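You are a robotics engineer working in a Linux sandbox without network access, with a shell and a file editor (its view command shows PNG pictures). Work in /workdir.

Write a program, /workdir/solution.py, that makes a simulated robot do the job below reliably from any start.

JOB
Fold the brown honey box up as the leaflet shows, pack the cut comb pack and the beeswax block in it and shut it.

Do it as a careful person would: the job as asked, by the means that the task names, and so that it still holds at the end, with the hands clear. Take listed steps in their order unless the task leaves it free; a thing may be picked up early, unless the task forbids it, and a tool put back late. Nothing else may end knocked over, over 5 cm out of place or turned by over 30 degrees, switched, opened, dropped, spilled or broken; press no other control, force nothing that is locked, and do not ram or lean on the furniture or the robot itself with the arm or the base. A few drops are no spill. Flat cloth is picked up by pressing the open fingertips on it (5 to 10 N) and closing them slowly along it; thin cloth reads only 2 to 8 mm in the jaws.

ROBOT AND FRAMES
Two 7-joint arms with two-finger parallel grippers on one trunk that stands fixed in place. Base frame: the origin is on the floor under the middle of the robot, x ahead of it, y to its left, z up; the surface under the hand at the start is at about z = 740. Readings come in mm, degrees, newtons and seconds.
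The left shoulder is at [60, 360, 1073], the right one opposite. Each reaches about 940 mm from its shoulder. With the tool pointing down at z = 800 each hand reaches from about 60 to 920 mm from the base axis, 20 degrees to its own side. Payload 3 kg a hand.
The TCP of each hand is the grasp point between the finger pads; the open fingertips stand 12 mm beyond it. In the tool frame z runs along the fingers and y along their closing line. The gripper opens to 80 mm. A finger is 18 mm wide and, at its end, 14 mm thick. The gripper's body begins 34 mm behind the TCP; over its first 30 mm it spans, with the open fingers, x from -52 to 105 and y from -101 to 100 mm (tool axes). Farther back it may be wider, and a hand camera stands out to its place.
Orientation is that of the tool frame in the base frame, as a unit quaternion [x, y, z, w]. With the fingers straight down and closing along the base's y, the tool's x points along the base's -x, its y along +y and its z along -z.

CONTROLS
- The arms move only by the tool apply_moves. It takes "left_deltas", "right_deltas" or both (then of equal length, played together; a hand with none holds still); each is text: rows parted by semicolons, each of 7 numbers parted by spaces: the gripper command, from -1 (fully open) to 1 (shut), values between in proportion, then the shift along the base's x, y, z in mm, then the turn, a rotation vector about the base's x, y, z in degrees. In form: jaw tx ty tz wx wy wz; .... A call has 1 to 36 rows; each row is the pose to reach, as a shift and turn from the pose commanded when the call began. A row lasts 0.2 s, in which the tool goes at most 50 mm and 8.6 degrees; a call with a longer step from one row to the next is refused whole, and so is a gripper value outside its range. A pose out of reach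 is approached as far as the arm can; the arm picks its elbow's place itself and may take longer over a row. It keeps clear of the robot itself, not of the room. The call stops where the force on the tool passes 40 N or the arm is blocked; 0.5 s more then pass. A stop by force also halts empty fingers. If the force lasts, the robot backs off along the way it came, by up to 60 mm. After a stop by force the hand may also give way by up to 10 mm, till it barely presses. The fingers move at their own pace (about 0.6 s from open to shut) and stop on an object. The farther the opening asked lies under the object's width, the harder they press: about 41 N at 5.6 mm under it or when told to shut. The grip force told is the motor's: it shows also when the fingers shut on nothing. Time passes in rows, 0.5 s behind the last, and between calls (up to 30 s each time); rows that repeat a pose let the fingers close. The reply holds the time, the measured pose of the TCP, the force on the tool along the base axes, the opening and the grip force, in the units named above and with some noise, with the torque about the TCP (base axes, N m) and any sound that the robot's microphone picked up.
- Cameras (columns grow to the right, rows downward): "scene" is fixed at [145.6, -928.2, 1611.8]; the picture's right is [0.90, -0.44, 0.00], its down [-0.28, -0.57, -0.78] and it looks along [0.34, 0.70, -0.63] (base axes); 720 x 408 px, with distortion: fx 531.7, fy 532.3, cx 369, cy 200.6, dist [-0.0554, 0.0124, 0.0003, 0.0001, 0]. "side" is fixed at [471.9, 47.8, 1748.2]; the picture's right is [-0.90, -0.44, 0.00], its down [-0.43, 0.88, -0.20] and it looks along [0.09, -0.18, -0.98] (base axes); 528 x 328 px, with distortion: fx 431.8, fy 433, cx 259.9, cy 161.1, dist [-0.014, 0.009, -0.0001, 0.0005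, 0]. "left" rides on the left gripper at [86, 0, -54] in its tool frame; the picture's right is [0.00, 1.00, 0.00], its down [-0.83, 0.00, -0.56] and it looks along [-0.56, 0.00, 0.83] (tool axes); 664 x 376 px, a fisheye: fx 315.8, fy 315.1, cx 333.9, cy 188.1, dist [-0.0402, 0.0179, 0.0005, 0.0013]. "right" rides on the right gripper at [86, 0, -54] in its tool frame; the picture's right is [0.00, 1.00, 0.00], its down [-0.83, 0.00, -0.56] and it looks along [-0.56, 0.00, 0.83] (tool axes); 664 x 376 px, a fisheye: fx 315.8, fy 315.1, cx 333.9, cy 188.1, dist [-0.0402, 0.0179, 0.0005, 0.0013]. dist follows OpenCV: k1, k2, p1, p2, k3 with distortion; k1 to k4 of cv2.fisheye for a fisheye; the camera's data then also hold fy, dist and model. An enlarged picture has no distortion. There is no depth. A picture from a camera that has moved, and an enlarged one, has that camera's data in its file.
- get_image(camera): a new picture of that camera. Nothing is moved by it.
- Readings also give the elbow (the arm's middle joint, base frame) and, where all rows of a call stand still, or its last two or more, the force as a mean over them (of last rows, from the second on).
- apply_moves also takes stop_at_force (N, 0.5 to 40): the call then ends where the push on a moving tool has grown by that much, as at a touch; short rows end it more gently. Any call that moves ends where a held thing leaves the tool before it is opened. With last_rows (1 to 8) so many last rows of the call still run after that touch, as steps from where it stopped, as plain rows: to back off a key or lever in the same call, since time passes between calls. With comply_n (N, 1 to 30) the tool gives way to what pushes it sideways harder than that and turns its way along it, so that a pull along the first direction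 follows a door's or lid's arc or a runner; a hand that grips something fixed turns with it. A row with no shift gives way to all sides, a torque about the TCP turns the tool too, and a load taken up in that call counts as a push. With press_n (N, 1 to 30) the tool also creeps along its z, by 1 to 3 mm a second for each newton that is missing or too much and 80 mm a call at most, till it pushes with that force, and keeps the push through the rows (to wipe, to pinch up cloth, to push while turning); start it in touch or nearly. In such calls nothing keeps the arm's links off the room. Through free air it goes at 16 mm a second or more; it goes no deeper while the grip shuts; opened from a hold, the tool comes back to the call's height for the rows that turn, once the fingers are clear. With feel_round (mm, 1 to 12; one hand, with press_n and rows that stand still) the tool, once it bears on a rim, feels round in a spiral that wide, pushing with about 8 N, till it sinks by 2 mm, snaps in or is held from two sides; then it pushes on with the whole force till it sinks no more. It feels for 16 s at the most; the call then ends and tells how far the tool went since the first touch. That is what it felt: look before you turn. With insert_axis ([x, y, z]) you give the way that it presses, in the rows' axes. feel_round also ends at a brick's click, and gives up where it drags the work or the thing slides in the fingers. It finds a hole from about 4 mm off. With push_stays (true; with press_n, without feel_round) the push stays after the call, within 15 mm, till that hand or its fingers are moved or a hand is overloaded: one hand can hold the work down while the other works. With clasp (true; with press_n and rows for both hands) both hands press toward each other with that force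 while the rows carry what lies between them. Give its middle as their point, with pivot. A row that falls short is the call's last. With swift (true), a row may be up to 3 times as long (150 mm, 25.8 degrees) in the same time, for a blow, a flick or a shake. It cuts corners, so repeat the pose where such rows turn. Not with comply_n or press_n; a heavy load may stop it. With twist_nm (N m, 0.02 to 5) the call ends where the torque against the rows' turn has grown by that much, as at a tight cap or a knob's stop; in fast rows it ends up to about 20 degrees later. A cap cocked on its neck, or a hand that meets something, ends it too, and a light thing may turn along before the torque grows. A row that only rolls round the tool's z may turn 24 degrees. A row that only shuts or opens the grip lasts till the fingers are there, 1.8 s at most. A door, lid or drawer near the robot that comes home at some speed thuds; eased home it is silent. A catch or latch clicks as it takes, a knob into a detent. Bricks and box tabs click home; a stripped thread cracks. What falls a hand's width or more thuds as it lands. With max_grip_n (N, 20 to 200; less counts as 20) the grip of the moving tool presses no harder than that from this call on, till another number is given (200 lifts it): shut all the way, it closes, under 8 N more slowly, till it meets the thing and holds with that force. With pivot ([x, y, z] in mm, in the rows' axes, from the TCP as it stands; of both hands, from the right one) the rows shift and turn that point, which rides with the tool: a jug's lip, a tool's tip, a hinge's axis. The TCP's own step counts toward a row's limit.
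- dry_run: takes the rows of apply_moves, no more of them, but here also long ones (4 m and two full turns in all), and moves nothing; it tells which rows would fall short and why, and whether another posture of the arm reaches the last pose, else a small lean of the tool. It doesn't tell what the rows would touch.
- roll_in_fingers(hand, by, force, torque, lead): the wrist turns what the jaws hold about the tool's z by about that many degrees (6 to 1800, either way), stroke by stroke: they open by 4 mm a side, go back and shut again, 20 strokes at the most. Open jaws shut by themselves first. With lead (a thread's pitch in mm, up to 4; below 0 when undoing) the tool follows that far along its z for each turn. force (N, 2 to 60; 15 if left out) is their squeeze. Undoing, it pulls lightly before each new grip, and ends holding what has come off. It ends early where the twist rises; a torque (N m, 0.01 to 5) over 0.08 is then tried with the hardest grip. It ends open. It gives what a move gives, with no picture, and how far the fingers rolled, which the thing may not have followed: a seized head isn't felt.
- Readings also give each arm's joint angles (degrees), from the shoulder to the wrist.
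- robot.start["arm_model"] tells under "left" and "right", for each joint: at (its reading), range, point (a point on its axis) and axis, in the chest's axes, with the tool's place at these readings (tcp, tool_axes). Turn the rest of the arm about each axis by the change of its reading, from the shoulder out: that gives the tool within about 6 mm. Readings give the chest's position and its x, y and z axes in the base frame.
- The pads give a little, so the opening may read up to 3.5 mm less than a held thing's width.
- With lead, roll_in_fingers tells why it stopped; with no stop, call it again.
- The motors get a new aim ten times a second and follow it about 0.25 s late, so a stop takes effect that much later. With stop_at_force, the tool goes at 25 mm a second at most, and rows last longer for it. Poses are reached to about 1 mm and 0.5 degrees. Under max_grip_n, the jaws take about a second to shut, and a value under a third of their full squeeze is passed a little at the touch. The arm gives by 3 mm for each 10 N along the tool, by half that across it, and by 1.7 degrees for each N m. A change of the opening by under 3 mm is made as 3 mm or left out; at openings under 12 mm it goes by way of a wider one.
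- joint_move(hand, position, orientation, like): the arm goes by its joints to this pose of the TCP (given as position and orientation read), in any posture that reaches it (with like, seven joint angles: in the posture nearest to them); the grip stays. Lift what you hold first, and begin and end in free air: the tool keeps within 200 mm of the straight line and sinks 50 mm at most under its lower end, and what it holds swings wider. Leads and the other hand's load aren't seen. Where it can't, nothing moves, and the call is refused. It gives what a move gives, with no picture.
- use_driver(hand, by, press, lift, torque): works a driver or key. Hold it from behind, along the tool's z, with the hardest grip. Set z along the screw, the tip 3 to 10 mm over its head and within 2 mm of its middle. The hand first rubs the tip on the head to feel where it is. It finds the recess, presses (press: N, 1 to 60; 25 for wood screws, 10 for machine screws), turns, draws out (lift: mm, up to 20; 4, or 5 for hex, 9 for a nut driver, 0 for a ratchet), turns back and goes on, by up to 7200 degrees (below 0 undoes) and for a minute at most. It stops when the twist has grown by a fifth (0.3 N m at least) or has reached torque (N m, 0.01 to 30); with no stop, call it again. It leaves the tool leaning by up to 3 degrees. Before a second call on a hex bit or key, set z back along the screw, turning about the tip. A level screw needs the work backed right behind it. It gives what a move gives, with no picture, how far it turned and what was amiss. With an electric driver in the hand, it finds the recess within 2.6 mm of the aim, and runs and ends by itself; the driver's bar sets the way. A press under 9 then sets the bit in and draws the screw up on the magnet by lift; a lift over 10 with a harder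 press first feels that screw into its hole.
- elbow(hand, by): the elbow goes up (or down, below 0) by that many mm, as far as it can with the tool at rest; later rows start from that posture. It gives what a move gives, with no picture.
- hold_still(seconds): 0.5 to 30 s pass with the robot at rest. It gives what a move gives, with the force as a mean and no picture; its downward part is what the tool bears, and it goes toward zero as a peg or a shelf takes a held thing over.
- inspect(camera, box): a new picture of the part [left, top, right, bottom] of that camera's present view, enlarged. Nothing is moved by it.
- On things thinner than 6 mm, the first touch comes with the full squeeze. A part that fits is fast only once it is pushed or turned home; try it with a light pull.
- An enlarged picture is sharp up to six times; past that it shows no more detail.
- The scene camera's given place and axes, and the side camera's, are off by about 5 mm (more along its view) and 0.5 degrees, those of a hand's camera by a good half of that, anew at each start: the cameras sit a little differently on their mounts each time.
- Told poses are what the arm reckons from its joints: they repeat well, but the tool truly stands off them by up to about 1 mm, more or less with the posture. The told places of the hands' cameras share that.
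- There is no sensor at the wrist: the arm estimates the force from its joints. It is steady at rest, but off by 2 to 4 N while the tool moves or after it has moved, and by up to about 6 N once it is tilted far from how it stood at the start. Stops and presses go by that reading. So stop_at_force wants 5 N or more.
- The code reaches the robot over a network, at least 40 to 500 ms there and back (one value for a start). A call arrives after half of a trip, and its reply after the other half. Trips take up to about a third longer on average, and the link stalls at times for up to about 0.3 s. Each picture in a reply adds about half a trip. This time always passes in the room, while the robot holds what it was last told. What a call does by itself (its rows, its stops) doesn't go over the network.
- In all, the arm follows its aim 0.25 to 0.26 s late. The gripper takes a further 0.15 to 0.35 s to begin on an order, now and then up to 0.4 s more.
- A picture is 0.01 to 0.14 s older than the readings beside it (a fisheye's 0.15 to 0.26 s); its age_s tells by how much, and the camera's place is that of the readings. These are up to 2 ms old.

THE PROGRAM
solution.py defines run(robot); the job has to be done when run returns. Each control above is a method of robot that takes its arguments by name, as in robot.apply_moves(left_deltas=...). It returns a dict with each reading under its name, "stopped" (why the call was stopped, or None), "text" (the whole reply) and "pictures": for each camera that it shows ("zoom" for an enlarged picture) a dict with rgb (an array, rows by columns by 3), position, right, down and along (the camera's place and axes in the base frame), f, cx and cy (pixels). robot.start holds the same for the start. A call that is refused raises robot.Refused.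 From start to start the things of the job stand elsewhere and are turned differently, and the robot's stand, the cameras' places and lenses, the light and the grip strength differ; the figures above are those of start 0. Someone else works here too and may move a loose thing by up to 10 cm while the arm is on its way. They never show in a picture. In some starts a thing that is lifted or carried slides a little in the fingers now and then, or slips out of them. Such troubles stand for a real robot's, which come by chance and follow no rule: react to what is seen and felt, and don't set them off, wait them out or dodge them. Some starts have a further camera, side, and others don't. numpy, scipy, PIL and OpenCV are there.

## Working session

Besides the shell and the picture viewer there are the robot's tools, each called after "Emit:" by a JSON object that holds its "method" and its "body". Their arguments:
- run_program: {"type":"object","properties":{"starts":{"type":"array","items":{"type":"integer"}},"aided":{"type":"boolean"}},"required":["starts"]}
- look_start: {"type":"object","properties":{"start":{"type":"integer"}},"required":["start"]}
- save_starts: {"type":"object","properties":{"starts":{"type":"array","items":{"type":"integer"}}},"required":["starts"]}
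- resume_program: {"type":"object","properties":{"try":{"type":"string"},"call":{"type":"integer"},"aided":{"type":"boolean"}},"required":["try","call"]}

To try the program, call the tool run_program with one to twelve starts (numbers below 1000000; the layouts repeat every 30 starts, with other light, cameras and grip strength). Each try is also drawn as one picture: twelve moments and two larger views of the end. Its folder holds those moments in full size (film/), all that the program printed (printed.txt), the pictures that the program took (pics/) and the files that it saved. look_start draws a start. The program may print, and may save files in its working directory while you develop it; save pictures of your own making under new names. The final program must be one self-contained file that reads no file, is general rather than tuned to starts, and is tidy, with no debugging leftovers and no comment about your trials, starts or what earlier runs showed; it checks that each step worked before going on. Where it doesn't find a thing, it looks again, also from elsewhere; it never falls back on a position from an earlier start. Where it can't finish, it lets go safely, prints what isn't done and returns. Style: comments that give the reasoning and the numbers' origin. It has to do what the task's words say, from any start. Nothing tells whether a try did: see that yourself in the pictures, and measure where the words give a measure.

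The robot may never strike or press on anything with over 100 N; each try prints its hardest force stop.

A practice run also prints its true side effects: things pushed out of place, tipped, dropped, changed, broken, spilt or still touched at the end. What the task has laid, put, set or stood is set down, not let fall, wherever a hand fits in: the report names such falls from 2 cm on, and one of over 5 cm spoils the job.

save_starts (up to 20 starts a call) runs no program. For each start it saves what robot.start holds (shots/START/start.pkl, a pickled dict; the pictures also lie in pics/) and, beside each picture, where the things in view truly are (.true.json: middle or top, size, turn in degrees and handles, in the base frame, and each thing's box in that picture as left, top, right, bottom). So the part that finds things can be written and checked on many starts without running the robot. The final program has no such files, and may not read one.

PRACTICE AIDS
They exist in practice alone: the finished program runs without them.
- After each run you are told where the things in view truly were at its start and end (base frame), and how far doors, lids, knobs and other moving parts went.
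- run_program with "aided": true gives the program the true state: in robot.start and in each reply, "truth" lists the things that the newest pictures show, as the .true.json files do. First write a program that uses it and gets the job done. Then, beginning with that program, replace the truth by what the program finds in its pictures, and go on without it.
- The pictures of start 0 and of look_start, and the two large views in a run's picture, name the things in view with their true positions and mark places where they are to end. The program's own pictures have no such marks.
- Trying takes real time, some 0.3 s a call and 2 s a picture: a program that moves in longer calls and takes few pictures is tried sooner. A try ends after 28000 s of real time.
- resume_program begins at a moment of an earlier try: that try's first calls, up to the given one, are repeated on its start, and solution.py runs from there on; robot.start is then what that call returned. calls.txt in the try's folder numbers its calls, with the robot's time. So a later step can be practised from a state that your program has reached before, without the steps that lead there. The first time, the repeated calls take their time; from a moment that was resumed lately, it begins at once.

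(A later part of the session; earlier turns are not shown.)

```bash
cd /workdir; wc -l src/*.py dev/log.py; cat src/a_core.py
```

```text
  170 src/a_core.py
  291 src/b_vision.py
  246 src/c_job.py
  377 src/d_fold.py
  223 src/e_shut.py
   66 dev/log.py
 1373 total
"""Folds the honey box from its flat blank, packs the comb pack and the wax block in it and shuts it.

Lengths are in mm, angles in degrees, forces in N. Most places are given in the box's own frame: the
origin lies on the table under the middle of the bottom, Y runs towards the lid, X along the back wall.
A waypoint is (TCP position, tool rotation, finger gap), with a gap of None to leave the fingers alone.
"""
import re

import cv2
import numpy as np
from scipy.optimize import brentq
from scipy.spatial.transform import Rotation

HANDS = ("left", "right")
OUTWARD = {"left": 1, "right": -1}
UP = np.array([0.0, 0.0, 1.0])
TABLE = 740.0       # height of the table top
TIP = 12.3          # the fingertips stand this far beyond the TCP
FINGER = 14.0       # thickness of a fingertip along the closing line
CORNER = 9.0        # half the width of a fingertip
GIVE = 0.3          # the arm yields this many mm per N along the tool, so depth sets a pressing force


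class Trouble(Exception):
    """A step cannot go on as planned."""


def cs(angle):
    return np.array([np.cos(np.radians(angle)), np.sin(np.radians(angle))])


def wrap(angle, period=360):
    return (angle + period / 2) % period - period / 2


def turn(axis, angle):
    """Rotation matrix about a unit axis."""
    return cv2.Rodrigues(np.asarray(axis, float) * np.radians(angle))[0]


def steps(first, last, step):
    """Values from just after first up to last, at most one step apart."""
    return np.linspace(first, last, int(abs(last - first) / step) + 2)[1:]


def shifted(waypoint, by, gap=None):
    return waypoint[0] + by, waypoint[1], gap


class Frame:
    """A place on the table and a turn about the vertical."""

    def __init__(self, x, y, yaw):
        self.origin = np.array([x, y, TABLE], float)
        self.yaw = yaw
        self.axes = turn(UP, yaw)

    def vector(self, x, y, z=0.0):
        return self.axes @ [x, y, z]

    def point(self, x, y, z=0.0):
        return self.origin + self.vector(x, y, z)

    def local(self, point):
        return (point - self.origin) @ self.axes

    def tool(self, azimuth, lean=0.0):
        """Fingers down, the hand camera towards azimuth, the wrist leaning towards the camera's side."""
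        return self.axes @ turn(UP, azimuth) @ turn([0, 1, 0], lean) @ np.diag([1.0, -1.0, -1.0])

    def tip(self, x, y, z, azimuth, lean=0.0, gap=None, corner=0):
        """Waypoint with the fingertips' middle at x, y, z; corner +1 or -1 puts their camera-side or far edge there."""
        rotation = self.tool(azimuth, lean)
        return self.point(x, y, z) - rotation @ [corner * CORNER, 0, TIP], rotation, gap


WORLD = Frame(0, 0, 0)


def easy_azimuth(hand, place):
    """The camera azimuth in the middle of the wrist's range (about 160 degrees either way) at that place."""
    return np.degrees(np.arctan2(place[1] - 360 * OUTWARD[hand], place[0] - 60)) + 135 * OUTWARD[hand]


def swing_between(hand, start, goal):
    """Splits the turn between two waypoints into a yaw that avoids the wrist's stop and a remaining rotation vector."""
    first, last = (easy_azimuth(hand, position) + wrap(np.degrees(np.arctan2(rotation[1, 0], rotation[0, 0]))
                                                       - easy_azimuth(hand, position))
                   for position, rotation, _ in (start, goal))
    return last - first, Rotation.from_matrix(turn(UP, first - last) @ goal[1] @ start[1].T).as_rotvec()


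class Arms:
    """Moves the hands along waypoints and keeps the newest readings."""

    def __init__(self, robot):
        self.robot = robot
        self.readings = dict(robot.start)
        self.aim = {hand: (*self.pose(hand), self.gap(hand)) for hand in HANDS}

    def pose(self, hand):
        return (np.array(self.readings[hand + "_position"], float),
                Rotation.from_quat(self.readings[hand + "_orientation"]).as_matrix())

    def gap(self, hand):
        return self.readings[hand + "_finger_gap"]

    def grip(self, hand):
        return self.readings[hand + "_finger_force"]

    def push(self, hand):
        """How hard the hand bears down."""
        return self.readings[hand + "_force"][2]

    def call(self, control, **arguments):
        try:
            reply = getattr(self.robot, control)(**arguments)
        except self.robot.Refused as refusal:
            raise Trouble(f"{control} was refused: {refusal}") from refusal
        self.readings.update(reply)
        return reply

    def wait(self, seconds):
        self.call("hold_still", seconds=seconds)

    def move(self, hand, *path, **options):
        return self.move_both({hand: path}, **options)

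    def move_both(self, paths, mm=40, deg=8, laden=False, **options):
        """Plays equally long paths together, at most mm and deg per row (0.2 s). Returns the replies' text."""
        rows = {hand: [self.aim[hand]] for hand in paths}
        per_call = 36
        for goals in zip(*paths.values()):
            legs = [(rows[hand], rows[hand][-1], goal, *swing_between(hand, rows[hand][-1], goal))
                    for hand, goal in zip(paths, goals)]
            angle = max(np.hypot(yaw, np.degrees(np.linalg.norm(tilt))) for *_, yaw, tilt in legs)
            length = max(np.linalg.norm(goal[0] - start[0]) for _, start, goal, *_ in legs)
            count = int(np.ceil(max(1.0, angle / deg, length / mm) - 1e-6))
            if angle > 120:     # keeps each call's rotation vectors under half a turn
                per_call = 20
            for made, start, goal, yaw, tilt in legs:
                made += [(start[0] + t * (goal[0] - start[0]), turn(UP, t * yaw) @ cv2.Rodrigues(t * tilt)[0] @ start[1],
                          start[2] if goal[2] is None else goal[2]) for t in np.arange(1, count + 1) / count]
        total = len(next(iter(rows.values())))
        return " ".join(self.send({hand: made[first:first + per_call] for hand, made in rows.items()}, laden, options)
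                        for first in range(1, total, per_call))

    def send(self, rows, laden, options):
        deltas = {}
        for hand, made in rows.items():
            position, rotation, _ = self.aim[hand]
            deltas[hand + "_deltas"] = "; ".join(
                " ".join(f"{value:.3f}" for value in (
                    np.clip(1 - gap / 40, -1, 1), *(p - position),
                    *Rotation.from_matrix(r @ rotation.T).as_rotvec(degrees=True)))
                for p, r, gap in made)
        reply = self.call("apply_moves", **deltas, **options)
        self.aim.update({hand: made[-1] for hand, made in rows.items()})
        short = [line for line in reply["text"].splitlines() if "out of reach" in line]
        # After a stop or a row that fell short, the robot counts from where the hand really is.
        for hand in HANDS:
            if reply["stopped"] or any(line.startswith(hand) for line in short):
                self.aim[hand] = (*self.pose(hand), self.aim[hand][2])
        slip = re.search(r"row (\d+).*left the tool", reply["stopped"] or "")
        if slip and not laden:      # card that yields between the fingers is reported like a dropped load
            rest = {hand: made[int(slip[1]) - 1:] for hand, made in rows.items()}
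            return reply["text"] + self.move_both(rest, **options)
        if reply["stopped"] or short:
            raise Trouble(reply["stopped"] or short[0])
        return reply["text"]
```

```bash
cd /workdir; cat src/b_vision.py
```

```text
# ---------------------------------------------------------------------------------------------- the blank

CARD = 3.0                                  # thickness of the card; the creases turn about its middle plane
HALF_X, HALF_Y, WALL = 76.5, 61.5, 43.1     # the bottom's creases and the height of the walls
EAR_Y, ROLL_Y, LID_Y, FLAP_Y, WING_X = 58.3, -108.0, 104.6, 217.5, 72.0     # the other creases, blank lying flat
LID = FLAP_Y - LID_Y
MIDDLE = 48.0       # Y of the flat blank's middle
SWEEP = 215.0       # the flat blank's corners lie within this radius of its middle
SIDE_NAMES = {1: "right", -1: "left"}


def both_halves(*corners):
    return [(sign * x, y) for x, y in corners for sign in (1, -1)]


def panels():
    """name: (parent, a point of the crease, direction away from the crease, corners), traced from the flat blank."""
    found = {
        "bottom": (None, (0, 0), (0, 1), both_halves((HALF_X, -HALF_Y), (HALF_X, HALF_Y))),
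        "front wall": ("bottom", (0, -HALF_Y), (0, -1), both_halves((78, -HALF_Y), (78, -104.6))),
        "wall top": ("front wall", (0, -104.6), (0, -1), both_halves((74, -104.6), (73.7, -111.3))),
        "inner wall": ("wall top", (0, -111.3), (0, -1), both_halves((73.7, -111.3), (70.8, -153))),
        "back wall": ("bottom", (0, HALF_Y), (0, 1), both_halves((76.3, HALF_Y), (76.3, LID_Y))),
        "lid": ("back wall", (0, LID_Y), (0, 1), both_halves((72.5, LID_Y), (72.5, FLAP_Y))),
        "flap": ("lid", (0, FLAP_Y), (0, 1), both_halves((67, FLAP_Y), (55.5, 251.5)))}
    for sign, side in SIDE_NAMES.items():
        for name, (parent, (x, y), (u, v), corners) in {
            "side": ("bottom", (HALF_X, 0), (1, 0), [(HALF_X, -59), (119.7, -59), (119.7, 59), (HALF_X, 59)]),
            "front ear": (side + " side", (0, -EAR_Y), (0, -1),
                          [(79.7, -EAR_Y), (117.7, -EAR_Y), (117.7, -94.7), (107.5, -114.7), (79.7, -114.7)]),
            "back ear": (side + " side", (0, EAR_Y), (0, 1),
                         [(79.7, EAR_Y), (117.7, EAR_Y), (117.7, 88), (107.5, 108), (79.7, 108)]),
            "wing": ("lid", (WING_X, 0), (1, 0), [(WING_X, 109.5), (79, 111), (86, 115.5), (93, 123.5), (100.5, 135),
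                                                  (107, 148), (107, 197), (WING_X, 210.5)]),
        }.items():
            found[f"{side} {name}"] = parent, (sign * x, y), (sign * u, v), [(sign * a, b) for a, b in corners]
    return found


def slab(corners, height):
    return np.array([(x, y, z) for z in (0.0, height) for x, y in corners])


PANELS = panels()
SLABS = {name: slab(panel[3], CARD) for name, panel in PANELS.items()}
CREASES = [name for name in PANELS if name != "bottom"]
PLACE = ["x", "y", "yaw"]
GOODS = {"comb pack": (82.0, 56.0, 20.0), "wax block": (80.0, 48.0, 17.0)}     # length, width, height


def frame_of(state):
    return Frame(state["x"], state["y"], state["yaw"])


def box_pieces(state):
    """Corners of every panel in the base frame. A state holds the box's place and the angle of each crease."""
    frame = frame_of(state)
    placed = {"bottom": (frame.axes, frame.origin)}
    for name in CREASES:
        parent, (x, y), (u, v), _ = PANELS[name]
        axes, origin = placed[parent]
        pivot, folded = np.array([x, y, CARD / 2]), turn([v, -u, 0], state[name])
        placed[name] = axes @ folded, origin + axes @ (pivot - folded @ pivot)
    return [SLABS[name] @ axes.T + origin for name, (axes, origin) in placed.items()]


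def block_pieces(name, floor):
    """The same for one of the goods, lying on a floor that high above the table."""
    length, width, height = GOODS[name]
    corners = slab(both_halves((length / 2, -width / 2), (length / 2, width / 2)), height) + floor * UP
    return lambda state: [corners @ frame_of(state).axes.T + frame_of(state).origin]


# ---------------------------------------------------------------------------------------------- vision

class View:
    """A hand camera's picture. Shapes are compared with it by the shadow they would cast on the table from the lens."""

    def __init__(self, picture, mount):
        self.picture = picture
        self.set_mount(mount)
        rgb = cv2.GaussianBlur(picture["rgb"].astype(np.float32), (0, 0), 0.8) + 1
        # The green table serves as colour reference, which takes out the camera's cast and exposure.
        lit = rgb[rgb[..., 1] > 50]
        redness = lit[:, 0] / lit[:, 1]
        rgb /= np.median(lit[redness < np.percentile(redness, 10) + 0.06], axis=0)
        red, blue = np.log(rgb[..., 0] / rgb[..., 1]), np.log(rgb[..., 2] / rgb[..., 1])
        # Log colour ratios (red, blue) against the table: card (0.26, -0.11), wax and comb (0.3 to 0.4, -0.5),
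        # the comb's label (0.16, -0.04) and 1.7 times as bright, the grey robot (0.13, 0.07).
        self.table = ((red < 0.08) & (np.abs(blue) < 0.12) & (rgb[..., 1] > 0.3)).astype(np.float32)
        self.card = ((red > 0.19) & (red < 0.42) & (blue > -0.28) & (blue < -0.03)).astype(np.float32)
        self.yellow = ((red > 0.18) & (blue < -0.28)).astype(np.float32)
        self.label = ((red > 0.1) & (red < 0.21) & (np.abs(blue + 0.06) < 0.09) & (rgb[..., 1] > 1.2)).astype(np.float32)
        self.warmth = rgb[..., 0] - rgb[..., 1]     # zero on the table, in shadow too, so edges are not biased

    def set_mount(self, mount):
        """Corrects the told camera pose by a shift (mm) and a turn (degrees) in the camera's own axes."""
        told = np.column_stack([self.picture[axis] for axis in ("right", "down", "along")])
        self.position = self.picture["position"] + told @ mount[:3]
        self.axes = told @ cv2.Rodrigues(np.radians(mount[3:]))[0]

    def cast(self, points):
        rays = points - self.position
        return self.position[:2] + rays[..., :2] * (TABLE - self.position[2]) / np.minimum(rays[..., 2:], -1)

    def rays(self, xy, height=0.0):
        """Directions, in camera axes, to places at a height above the table."""
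        return (np.concatenate([xy, np.full(xy.shape[:-1] + (1,), TABLE + height)], -1) - self.position) @ self.axes

    def sample(self, layer, xy, height=0.0):
        """Values of a picture layer at a 2-D array of places; zero outside the picture."""
        x, y, z = np.moveaxis(self.rays(xy, height), -1, 0)
        radius = np.hypot(x, y) + 1e-9
        angle = np.arctan2(radius, z)
        scale = angle * np.polyval([*self.picture["dist"][::-1], 1], angle ** 2) / radius
        columns = self.picture["cx"] + self.picture["f"] * x * scale
        rows = self.picture["cy"] + self.picture["fy"] * y * scale
        return cv2.remap(layer, columns.astype(np.float32), rows.astype(np.float32), cv2.INTER_LINEAR)


class Grid:
    """A raster over a part of the table; its rows run along the base's y and its columns along x."""

    def __init__(self, low, high, cell):
        self.low, self.cell = np.asarray(low, float), cell
        self.xy = np.stack(np.meshgrid(*(np.arange(a, b, cell) for a, b in zip(low, high))), -1)

    def paint(self, shapes):
        mask = np.zeros(self.xy.shape[:2], np.uint8)
        for shape in shapes:
            corners = np.round((shape - self.low) / self.cell * 16).astype(np.int32)
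            cv2.fillConvexPoly(mask, cv2.convexHull(corners), 1, shift=4)
        return mask


TABLE_GRID = Grid((150, -600), (950, 600), 4)


def best_match(layers, templates, period):
    """Slides and turns templates (convex shapes about the origin, one list per layer) over layers on TABLE_GRID.

    Returns the best place and the mean value of the layers under the templates there."""
    cell = TABLE_GRID.cell
    reach = cell * np.ceil(max(np.linalg.norm(shape, axis=1).max() for shapes in templates for shape in shapes) / cell)
    window = Grid((-reach, -reach), (reach + 1, reach + 1), cell)
    best = {}, -np.inf
    for yaw in range(0, period, 5):
        masks = [window.paint([shape @ turn(UP, yaw)[:2, :2].T for shape in shapes]).astype(np.float32)
                 for shapes in templates]
        score = sum(cv2.filter2D(layer, -1, mask, borderType=cv2.BORDER_CONSTANT) for layer, mask in zip(layers, masks))
        score /= np.sum(masks)
        if score.max() > best[1]:
            x, y = TABLE_GRID.xy.reshape(-1, 2)[score.argmax()]
            best = {"x": x, "y": y, "yaw": wrap(yaw)}, score.max()
    return best


def climb(views, layers, grid, pieces, state, moves):
    """Changes one value after another, by the offsets in moves, so that the shape covers the most of the layers."""
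    maps = [view.sample(layer, grid.xy) for view, layer in zip(views, layers)]

    def cover(trial):
        corners = pieces(trial)
        return sum(values[grid.paint([view.cast(piece) for piece in corners]) > 0].sum()
                   for view, values in zip(views, maps))

    for name, offsets in moves:
        state = max(({**state, name: state[name] + offset} for offset in sorted(offsets, key=abs)), key=cover)
    return state


def find_blank(views):
    """Rough place of the flat blank anywhere on the table, or None."""
    evidence = np.clip(sum(view.sample(view.card - view.table, TABLE_GRID.xy) for view in views), -1, 1)
    place, score = best_match([evidence], [[corners[:, :2] for corners in SLABS.values()]], 360)
    return place if score > 0.6 else None


def find_block(name, views, floor=0.0):
    """Frame of one of the goods, its X along the long side, or None."""
    length, width, height = GOODS[name]

    def evidence(layer):
        return np.max([view.sample(getattr(view, layer), TABLE_GRID.xy, floor + height) for view in views], axis=0)

    def band(first, last):
        return np.array([(x, y) for x in (first, last) for y in (-width / 2 + 3, width / 2 - 3)])

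    if name == "comb pack":     # orange ends, and a pale label across the middle 30 mm
        place, score = best_match([evidence("yellow"), evidence("label") - evidence("yellow")],
                                  [[band(-38, -19), band(19, 38)], [band(-11, 11)]], 180)
    else:
        place, score = best_match([evidence("yellow") - evidence("label")], [[band(3 - length / 2, length / 2 - 3)]], 180)
    if score < 0.7:
        return None
    grid = Grid((place["x"] - 90, place["y"] - 90), (place["x"] + 90, place["y"] + 90), 0.75)
    layers = [2 * np.maximum(view.yellow, view.label * (name == "comb pack")) - 1 for view in views]
    moves = [(key, step * np.arange(-3, 4)) for step in (2, 1, 0.4) for key in PLACE]
    return frame_of(climb(views, layers, grid, block_pieces(name, floor), place, moves))


def outline(view, pieces):
    """Points on the rim of the pieces' joint shadow, as weights of the pieces' corners, and the outward normals."""
    shadows = [view.cast(piece) for piece in pieces]
    firsts = np.cumsum([0] + [len(piece) for piece in pieces])
    weights, normals, hulls = [], [], []
    for shadow, first in zip(shadows, firsts):
        ring = cv2.convexHull(shadow.astype(np.float32), returnPoints=False)[:, 0]
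        sides = shadow[np.roll(ring, -1)] - shadow[ring]
        lengths = np.linalg.norm(sides, axis=1)
        outward = sides[:, ::-1] * [1, -1] / lengths[:, None]
        hulls.append((outward, (outward * shadow[ring]).sum(1)))
        for a, b, length, normal in zip(ring, np.roll(ring, -1), lengths, outward):
            for along in np.arange(2.5, length - 2, 4) / length:
                weight = np.zeros(firsts[-1])
                weight[[first + a, first + b]] = 1 - along, along
                weights.append(weight)
                normals.append(normal)
    weights, normals = np.array(weights), np.array(normals)
    points = view.cast(weights @ np.vstack(pieces))
    free = np.ones(len(points), bool)
    for margin in (0.2, 2.5, 5):    # also drops the rims of slits, which are too narrow to show the table
        for outward, limits in hulls:
            free &= ((points + margin * normals) @ outward.T > limits).any(1)
    return weights[free], normals[free]


def find_edges(view, pieces, reach):
    """Searches across the expected rim for steps from card to table.

    Returns the rim points that found one (weights, normals), the rays to the steps, and how many points were in plain view."""
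    weights, normals = outline(view, pieces)
    points = view.cast(weights @ np.vstack(pieces))
    pixel = np.linalg.norm(view.rays(points), axis=1) / view.picture["f"]      # mm on the table
    count = int(reach / np.median(pixel)) + 4
    offsets = np.arange(-count, count + 1) * pixel[:, None]
    lines = points[:, None] + offsets[..., None] * normals[:, None]
    across = normals[:, None, ::-1] * [1, -1]
    warmth = np.mean([view.sample(view.warmth, lines + side * across) for side in (-1.2, 0, 1.2)], axis=0)
    card, table = view.sample(view.card, lines) > 0.5, view.sample(view.table, lines) > 0.5
    drop = warmth[:, 2:-4] - warmth[:, 4:-2]
    is_step = (card[:, :-6] | card[:, 1:-5]) & table[:, 6:] & (drop > 0.05)
    is_step &= (drop >= np.roll(drop, 1, axis=1)) & (drop >= np.roll(drop, -1, axis=1))
    is_step[:, [0, -1]] = False
    found = np.flatnonzero(is_step.any(1))
    nearest = np.where(is_step, np.abs(offsets[:, 3:-3]), np.inf).argmin(1)[found]
    before, peak, after = (drop[found, nearest + i] for i in (-1, 0, 1))
    distance = offsets[found, nearest + 3] + pixel[found] * 0.5 * (after - before) / (2 * peak - before - after + 1e-6)
    plain = (card | table)[:, [count - 3, count + 3]].all(1).sum()
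    return weights[found], normals[found], view.rays(points[found] + distance[:, None] * normals[found]), plain


def fit_box(views, state, spread, mount=None):
    """Fits the values named in spread (their prior standard deviations) to the box's rim in the views.

    With a mount, the camera's six mount errors are fitted too. Returns the state, the mount and the share of
    the visible rim that agrees."""
    names = list(spread)
    prior = np.array([state[name] for name in names] + [0.0] * 6 * (mount is not None))
    sigma = np.array([*spread.values()] + [3, 3, 3, 0.3, 0.3, 0.3] * (mount is not None))     # as told of the mounts
    values = prior.copy()
    if mount is not None:
        values[-6:] = mount

    def pieces_for(trial):
        if mount is not None:
            for view in views:
                view.set_mount(trial[-6:])
        return box_pieces({**state, **dict(zip(names, trial))})

    def misses(trial):
        corners = np.vstack(pieces_for(trial))
        return np.concatenate([
            ((view.cast(weights @ corners) - view.cast(view.position + rays @ view.axes.T)) * normals).sum(1)
            for view, (weights, normals, rays, _) in zip(views, edges)])

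    for reach in (14, 10, 7, 5, 3, 2.5):
        pieces = pieces_for(values)
        edges = [find_edges(view, pieces, reach) for view in views]
        miss = misses(values)
        slopes = np.column_stack([(misses(values + 0.05 * unit) - miss) / 0.05 for unit in np.eye(len(values))])
        change = np.zeros(len(values))
        for scale in reach / np.array([2, 3, 4, 4]):    # robust least squares: far-off edges lose their weight
            weighted = slopes.T / (1 + ((miss + slopes @ change) / scale) ** 2) ** 2
            change = -np.linalg.solve(weighted @ slopes + np.diag(sigma ** -2.0),
                                      weighted @ miss + (values - prior) / sigma ** 2)
        values = values + change
    agreeing = np.sum(np.abs(misses(values)) < 1.5) / max(sum(edge[3] for edge in edges), 40)
    return {**state, **dict(zip(names, values))}, values[-6:] if mount is not None else None, agreeing
```

```bash
cd /workdir; cat src/c_job.py
```

```text
# ---------------------------------------------------------------------------------------------- seeing and checking

REST = {hand: WORLD.tip(420, 330 * OUTWARD[hand], 230, 90 * OUTWARD[hand]) for hand in HANDS}
AWAY = {hand: WORLD.tip(420, 450 * OUTWARD[hand], 230, 90 * OUTWARD[hand]) for hand in HANDS}
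LENS, GAZE = np.array([86.0, 0.0, -54.0]), np.array([-0.47, 0.0, 0.88])     # tool axes; GAZE passes clear of the fingers


def viewpoint(target, azimuth, distance, lean=0):
    rotation = WORLD.tool(azimuth, lean)
    return target - rotation @ (LENS + distance * GAZE), rotation, 80


class Bench:
    """The arms, their cameras and what is known about the box."""

    def __init__(self, robot):
        self.arms = Arms(robot)
        self.move, self.move_both, self.wait = self.arms.move, self.arms.move_both, self.arms.wait
        self.mounts = {hand: np.zeros(6) for hand in HANDS}
        self.state = dict.fromkeys(PLACE + CREASES, 0.0)
        self.holder = None              # the hand that pins the box
        self.near = self.far = None     # x of the table's near edge, and of the nearest thing standing behind

    @property
    def box(self):
        return frame_of(self.state)

    def view(self, hand, *path):
        """Takes a picture at the end of a path; a repeated last row lets the camera come to rest."""
        if path:
            self.move(hand, *path, path[-1])
        return View(self.arms.call("get_image", camera=hand)["pictures"][hand], self.mounts[hand])

    def overview(self, x=500, y=300):
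        """Both halves of the table from above."""
        self.move_both({hand: 2 * [WORLD.tip(x, y * OUTWARD[hand], 300, 90 * OUTWARD[hand], -10, 80)] for hand in HANDS})
        return [self.view(hand) for hand in HANDS]

    def search(self, what, finder):
        """Looks over the whole table, from other places too, until finder(views) gives a result."""
        for x, y in ((500, 300), (420, 220), (600, 400)):
            views = self.overview(x, y)
            found = finder(views)
            if found is not None:
                return found, views
        raise Trouble(f"the {what} is not to be seen")

    def survey(self):
        """Finds the flat blank, calibrates both cameras on it and measures the free part of the table."""
        place, first_views = self.search("blank", find_blank)
        self.state.update(place)
        middle = self.box.point(0, MIDDLE)
        self.move_both({hand: [AWAY[hand]] for hand in HANDS})
        seen = []
        for hand, first in zip(HANDS, first_views):
            # Seen from three sides, a mount error shifts the blank three ways, which tells the two apart.
            views = [self.view(hand, viewpoint(middle, (90 + swing) * OUTWARD[hand], distance))
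                     for swing, distance in ((-60, 340), (0, 280), (70, 340))] + [first]
            self.state, self.mounts[hand], agreeing = fit_box(
                views, self.state, {"x": 15, "y": 15, "yaw": 5}, self.mounts[hand])
            self.move(hand, AWAY[hand])
            if agreeing < 0.7:
                raise Trouble("the pictures of the blank do not agree with each other")
            seen += views
        x, y = np.moveaxis(TABLE_GRID.xy, -1, 0)
        green = np.max([view.sample(view.table, TABLE_GRID.xy) for view in seen], axis=0) > 0.5
        solid = cv2.morphologyEx(green.astype(np.uint8), cv2.MORPH_OPEN, np.ones((11, 11)))     # drops the grass
        self.near = x[0, np.argmax(solid[np.abs(y[:, 0]) < 400].mean(0) > 0.4)]
        known = np.max([view.sample(view.card + view.yellow, TABLE_GRID.xy) for view in seen], axis=0) > 0.5
        foreign = cv2.morphologyEx((~green & ~known).astype(np.uint8), cv2.MORPH_OPEN, np.ones((11, 11))) > 0
        self.far = np.min(x[foreign & (x > self.near + 300) & (np.abs(y) < 330)], initial=900)

    def match(self, views, loose):
        """Updates the state from the views, trying every angle for the loose creases. False if they don't fit it."""
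        middle = self.box.point(0, MIDDLE)[:2]
        grid = Grid(middle - 360, middle + 360, 2)
        layers = [view.card - view.table for view in views]
        spread = {"x": 15, "y": 15, "yaw": 5,
                  **{name: 10 if name in loose else 4 if abs(self.state[name]) > 4 else 0.5 for name in CREASES}}
        slide = [(name, step * np.arange(-8, 9)) for step in (14, 4, 2) for name in PLACE if name != "yaw" or step < 9]
        best, most = None, 0.75
        for moves in ([], slide):   # the second round follows a box that has been moved
            state = climb(views, layers, grid, box_pieces, self.state, moves)
            for _ in range(2):      # the angles tell best once the place is right
                sweep = [(name, np.arange(-20 if "ear" in name else 0, 130, 4) - state[name]) for name in loose]
                state, _, agreeing = fit_box(views, climb(views, layers, grid, box_pieces, state, sweep), spread)
            if agreeing > most:
                best, most = state, agreeing
            if most > 0.85:
                break
        self.state = best or self.state
        return best is not None

    def look(self, hand, *loose, at=None):
        """Measures the box from the waypoint at, or from where the hand is; failing that, from higher up."""
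        if self.match([self.view(hand, *([at] if at else []))], loose):
            return
        self.withdraw()
        self.search("box", lambda views: self.match(views, loose) or None)
        self.move_both({each: [REST[each]] for each in HANDS})

    def look_over(self, hand, y, *loose):
        """Measures the box from straight above its middle line, where the tops of all walls show against the table."""
        self.look(hand, *loose, at=viewpoint(self.box.point(0, y), self.box.yaw + 90 * OUTWARD[hand], 300, -12))

    def withdraw(self):
        """Takes both hands to rest. The one that pins the box leaves last, so that the box cannot come along."""
        waiting = sorted(HANDS, key=lambda hand: hand == self.holder)
        for _ in range(6):
            hand = waiting.pop(0)
            try:
                self.draw_out(hand)
            except Trouble:     # the other hand may be in the way
                waiting.append(hand)
            if not waiting:
                self.holder = None
                return
        raise Trouble("a hand is caught")

    def draw_out(self, hand):
        """Eases the fingers and backs the hand out along its own axis."""
        position, rotation = self.arms.pose(hand)
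        gap = self.arms.gap(hand)
        if position[2] < TABLE + 170:
            here, axis = (position, rotation, None), rotation[:, 2]
            self.move(hand, shifted(here, -3 * axis), shifted(here, -4 * axis, min(80, gap + 25) if gap > 1 else 0),
                      *(shifted(here, -back * axis) for back in (5, 6, 15, 70)), mm=6, max_grip_n=200)
            self.move(hand, shifted(self.arms.aim[hand], 80 * UP))
        self.move(hand, REST[hand])

    def repeat(self, goal, done, act, recheck, tries=3):
        """Acts until done() holds. An attempt that is cut short is followed by a retreat and by recheck()."""
        for _ in range(tries):
            if done():
                return
            try:
                act()
            except Trouble as trouble:
                print(f"{goal}: {trouble}")
                self.withdraw()
                recheck()
        if not done():
            raise Trouble(f"no success with {goal}")

    def hold_down(self, hand, y):
        """The fingertips pin the card to the table with about 20 N. They land slowly, as the table is hard."""
        self.holder, azimuth = hand, 90 * OUTWARD[hand]
        self.move(hand, *(self.box.tip(0, y, z, azimuth, gap=80) for z in (70, 6)))
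        self.move(hand, self.box.tip(0, y, CARD - 28 * GIVE, azimuth), mm=1.3)

    def lift_off(self, hand, height=70):
        self.move(hand, shifted(self.arms.aim[hand], height * UP), REST[hand])


# ---------------------------------------------------------------------------------------------- moving the goods

PARK_Y = -400       # the goods wait here, beyond the right hand's lowest moves and short of the table's end
GRIP_Z = 9.0        # fingertip height when gripping the goods: clear of the blank, 8 to 11 mm of pad on their sides


class Porter(Bench):
    """Finds, grips, carries and sets down the comb pack and the wax block."""

    def locate(self, name):
        return self.search(name, lambda views: find_block(name, views))[0]

    def grasp(self, hand, name, place):
        """Grips one of the goods last seen at place, following it if it is moved meanwhile."""
        width, height = GOODS[name][1:]
        for _ in range(5):
            easy = easy_azimuth(hand, place.origin)
            place = Frame(*place.origin[:2], easy + wrap(place.yaw - easy, 180))
            above = np.linalg.norm(self.arms.pose(hand)[0][:2] - place.origin[:2]) < 30
            path = [place.tip(0, 0, z, 0, gap=80) for z in ([height + 12] if above else [130, height + 12])]
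            found = find_block(name, [self.view(hand, *path)]) or find_block(name, [self.view(hand, place.tip(0, 0, 200, 0))])
            if found is None:
                break
            place, last = Frame(*found.origin[:2], place.yaw + wrap(found.yaw - place.yaw, 180)), place
            if np.linalg.norm(place.origin - last.origin) > 12 or abs(place.yaw - last.yaw) > 10:
                continue
            self.move(hand, place.tip(0, 0, height + 8, 0))
            self.move(hand, place.tip(0, 0, GRIP_Z, 0), mm=2, stop_at_force=10)
            self.move(hand, place.tip(0, 0, GRIP_Z, 0, gap=0), max_grip_n=20)
            if abs(self.arms.gap(hand) - width) < 4:
                return place
            self.move(hand, place.tip(0, 0, GRIP_Z, 0, gap=80), place.tip(0, 0, GRIP_Z, 0), place.tip(0, 0, 60, 0))
        raise Trouble(f"no grip on the {name}")

    def carry(self, hand, name, *path, mm=30):
        """Moves with one of the goods in the hand. If the move is cut short, it is lowered before the hand lets go."""
        def held():
            return self.arms.gap(hand) > GOODS[name][1] - 6

        try:
            self.move(hand, *path, mm=mm, laden=True)
        except Trouble:
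            if held():
                above = self.arms.pose(hand)[0][2] - TIP - TABLE - GRIP_Z
                self.move(hand, shifted(self.arms.aim[hand], -above * UP), mm=2, stop_at_force=6)
            raise
        if not held():
            raise Trouble(f"the {name} has slipped out")

    def bring(self, hand, name, place, to, yaw=None):
        """Carries one of the goods to a spot on the table, low enough for a slip to do no harm."""
        self.move_both({each: [AWAY[each]] for each in HANDS if each != hand})
        place = self.grasp(hand, name, place)
        goal = Frame(*to, place.yaw if yaw is None else yaw)
        halfway = Frame(to[0], max(to[1], PARK_Y + 110), goal.yaw)    # enters the parking row square, past the neighbour
        self.carry(hand, name, *(frame.tip(0, 0, GRIP_Z + 12, 0) for frame in (place, halfway, goal)),
                   goal.tip(0, 0, GRIP_Z + 5, 0))
        self.move(hand, goal.tip(0, 0, GRIP_Z, 0), mm=1.5)
        self.move(hand, goal.tip(0, 0, GRIP_Z, 0, gap=80), max_grip_n=200)
        return find_block(name, [self.view(hand, goal.tip(0, 0, 130, 0))])

    def handover_spot(self):
        """A free spot on the table that both hands reach well."""
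        x, y = np.moveaxis(TABLE_GRID.xy, -1, 0)
        taken = TABLE_GRID.paint([piece[:, :2] for piece in box_pieces(self.state)])
        room = cv2.distanceTransform(1 - taken, cv2.DIST_L2, 5) * TABLE_GRID.cell
        room = np.min([room, x - self.near - 20, self.far - 70 - x, np.full(x.shape, 60)], axis=0)
        reach = np.hypot(x - 60, np.abs(y) + 360)
        return TABLE_GRID.xy.reshape(-1, 2)[np.argmax(room - np.abs(reach - 520) / 20)]

    def park(self, name, x):
        """Puts one of the goods on the right, from where the right hand can later pack it without passing the lid."""
        place = self.locate(name)
        within_reach = False

        def act():
            nonlocal place, within_reach
            if within_reach or place.origin[1] < 60:
                place = self.bring("right", name, place, (x, PARK_Y), -90) or self.locate(name)
            else:
                place = self.bring("left", name, place, self.handover_spot()) or self.locate(name)
                within_reach = True

        def recheck():
            nonlocal place, within_reach
            place, within_reach = self.locate(name), False

        self.repeat(f"setting the {name} aside", lambda: np.linalg.norm(place.origin[:2] - [x, PARK_Y]) < 25,
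                    act, recheck, tries=6)
        return place
```

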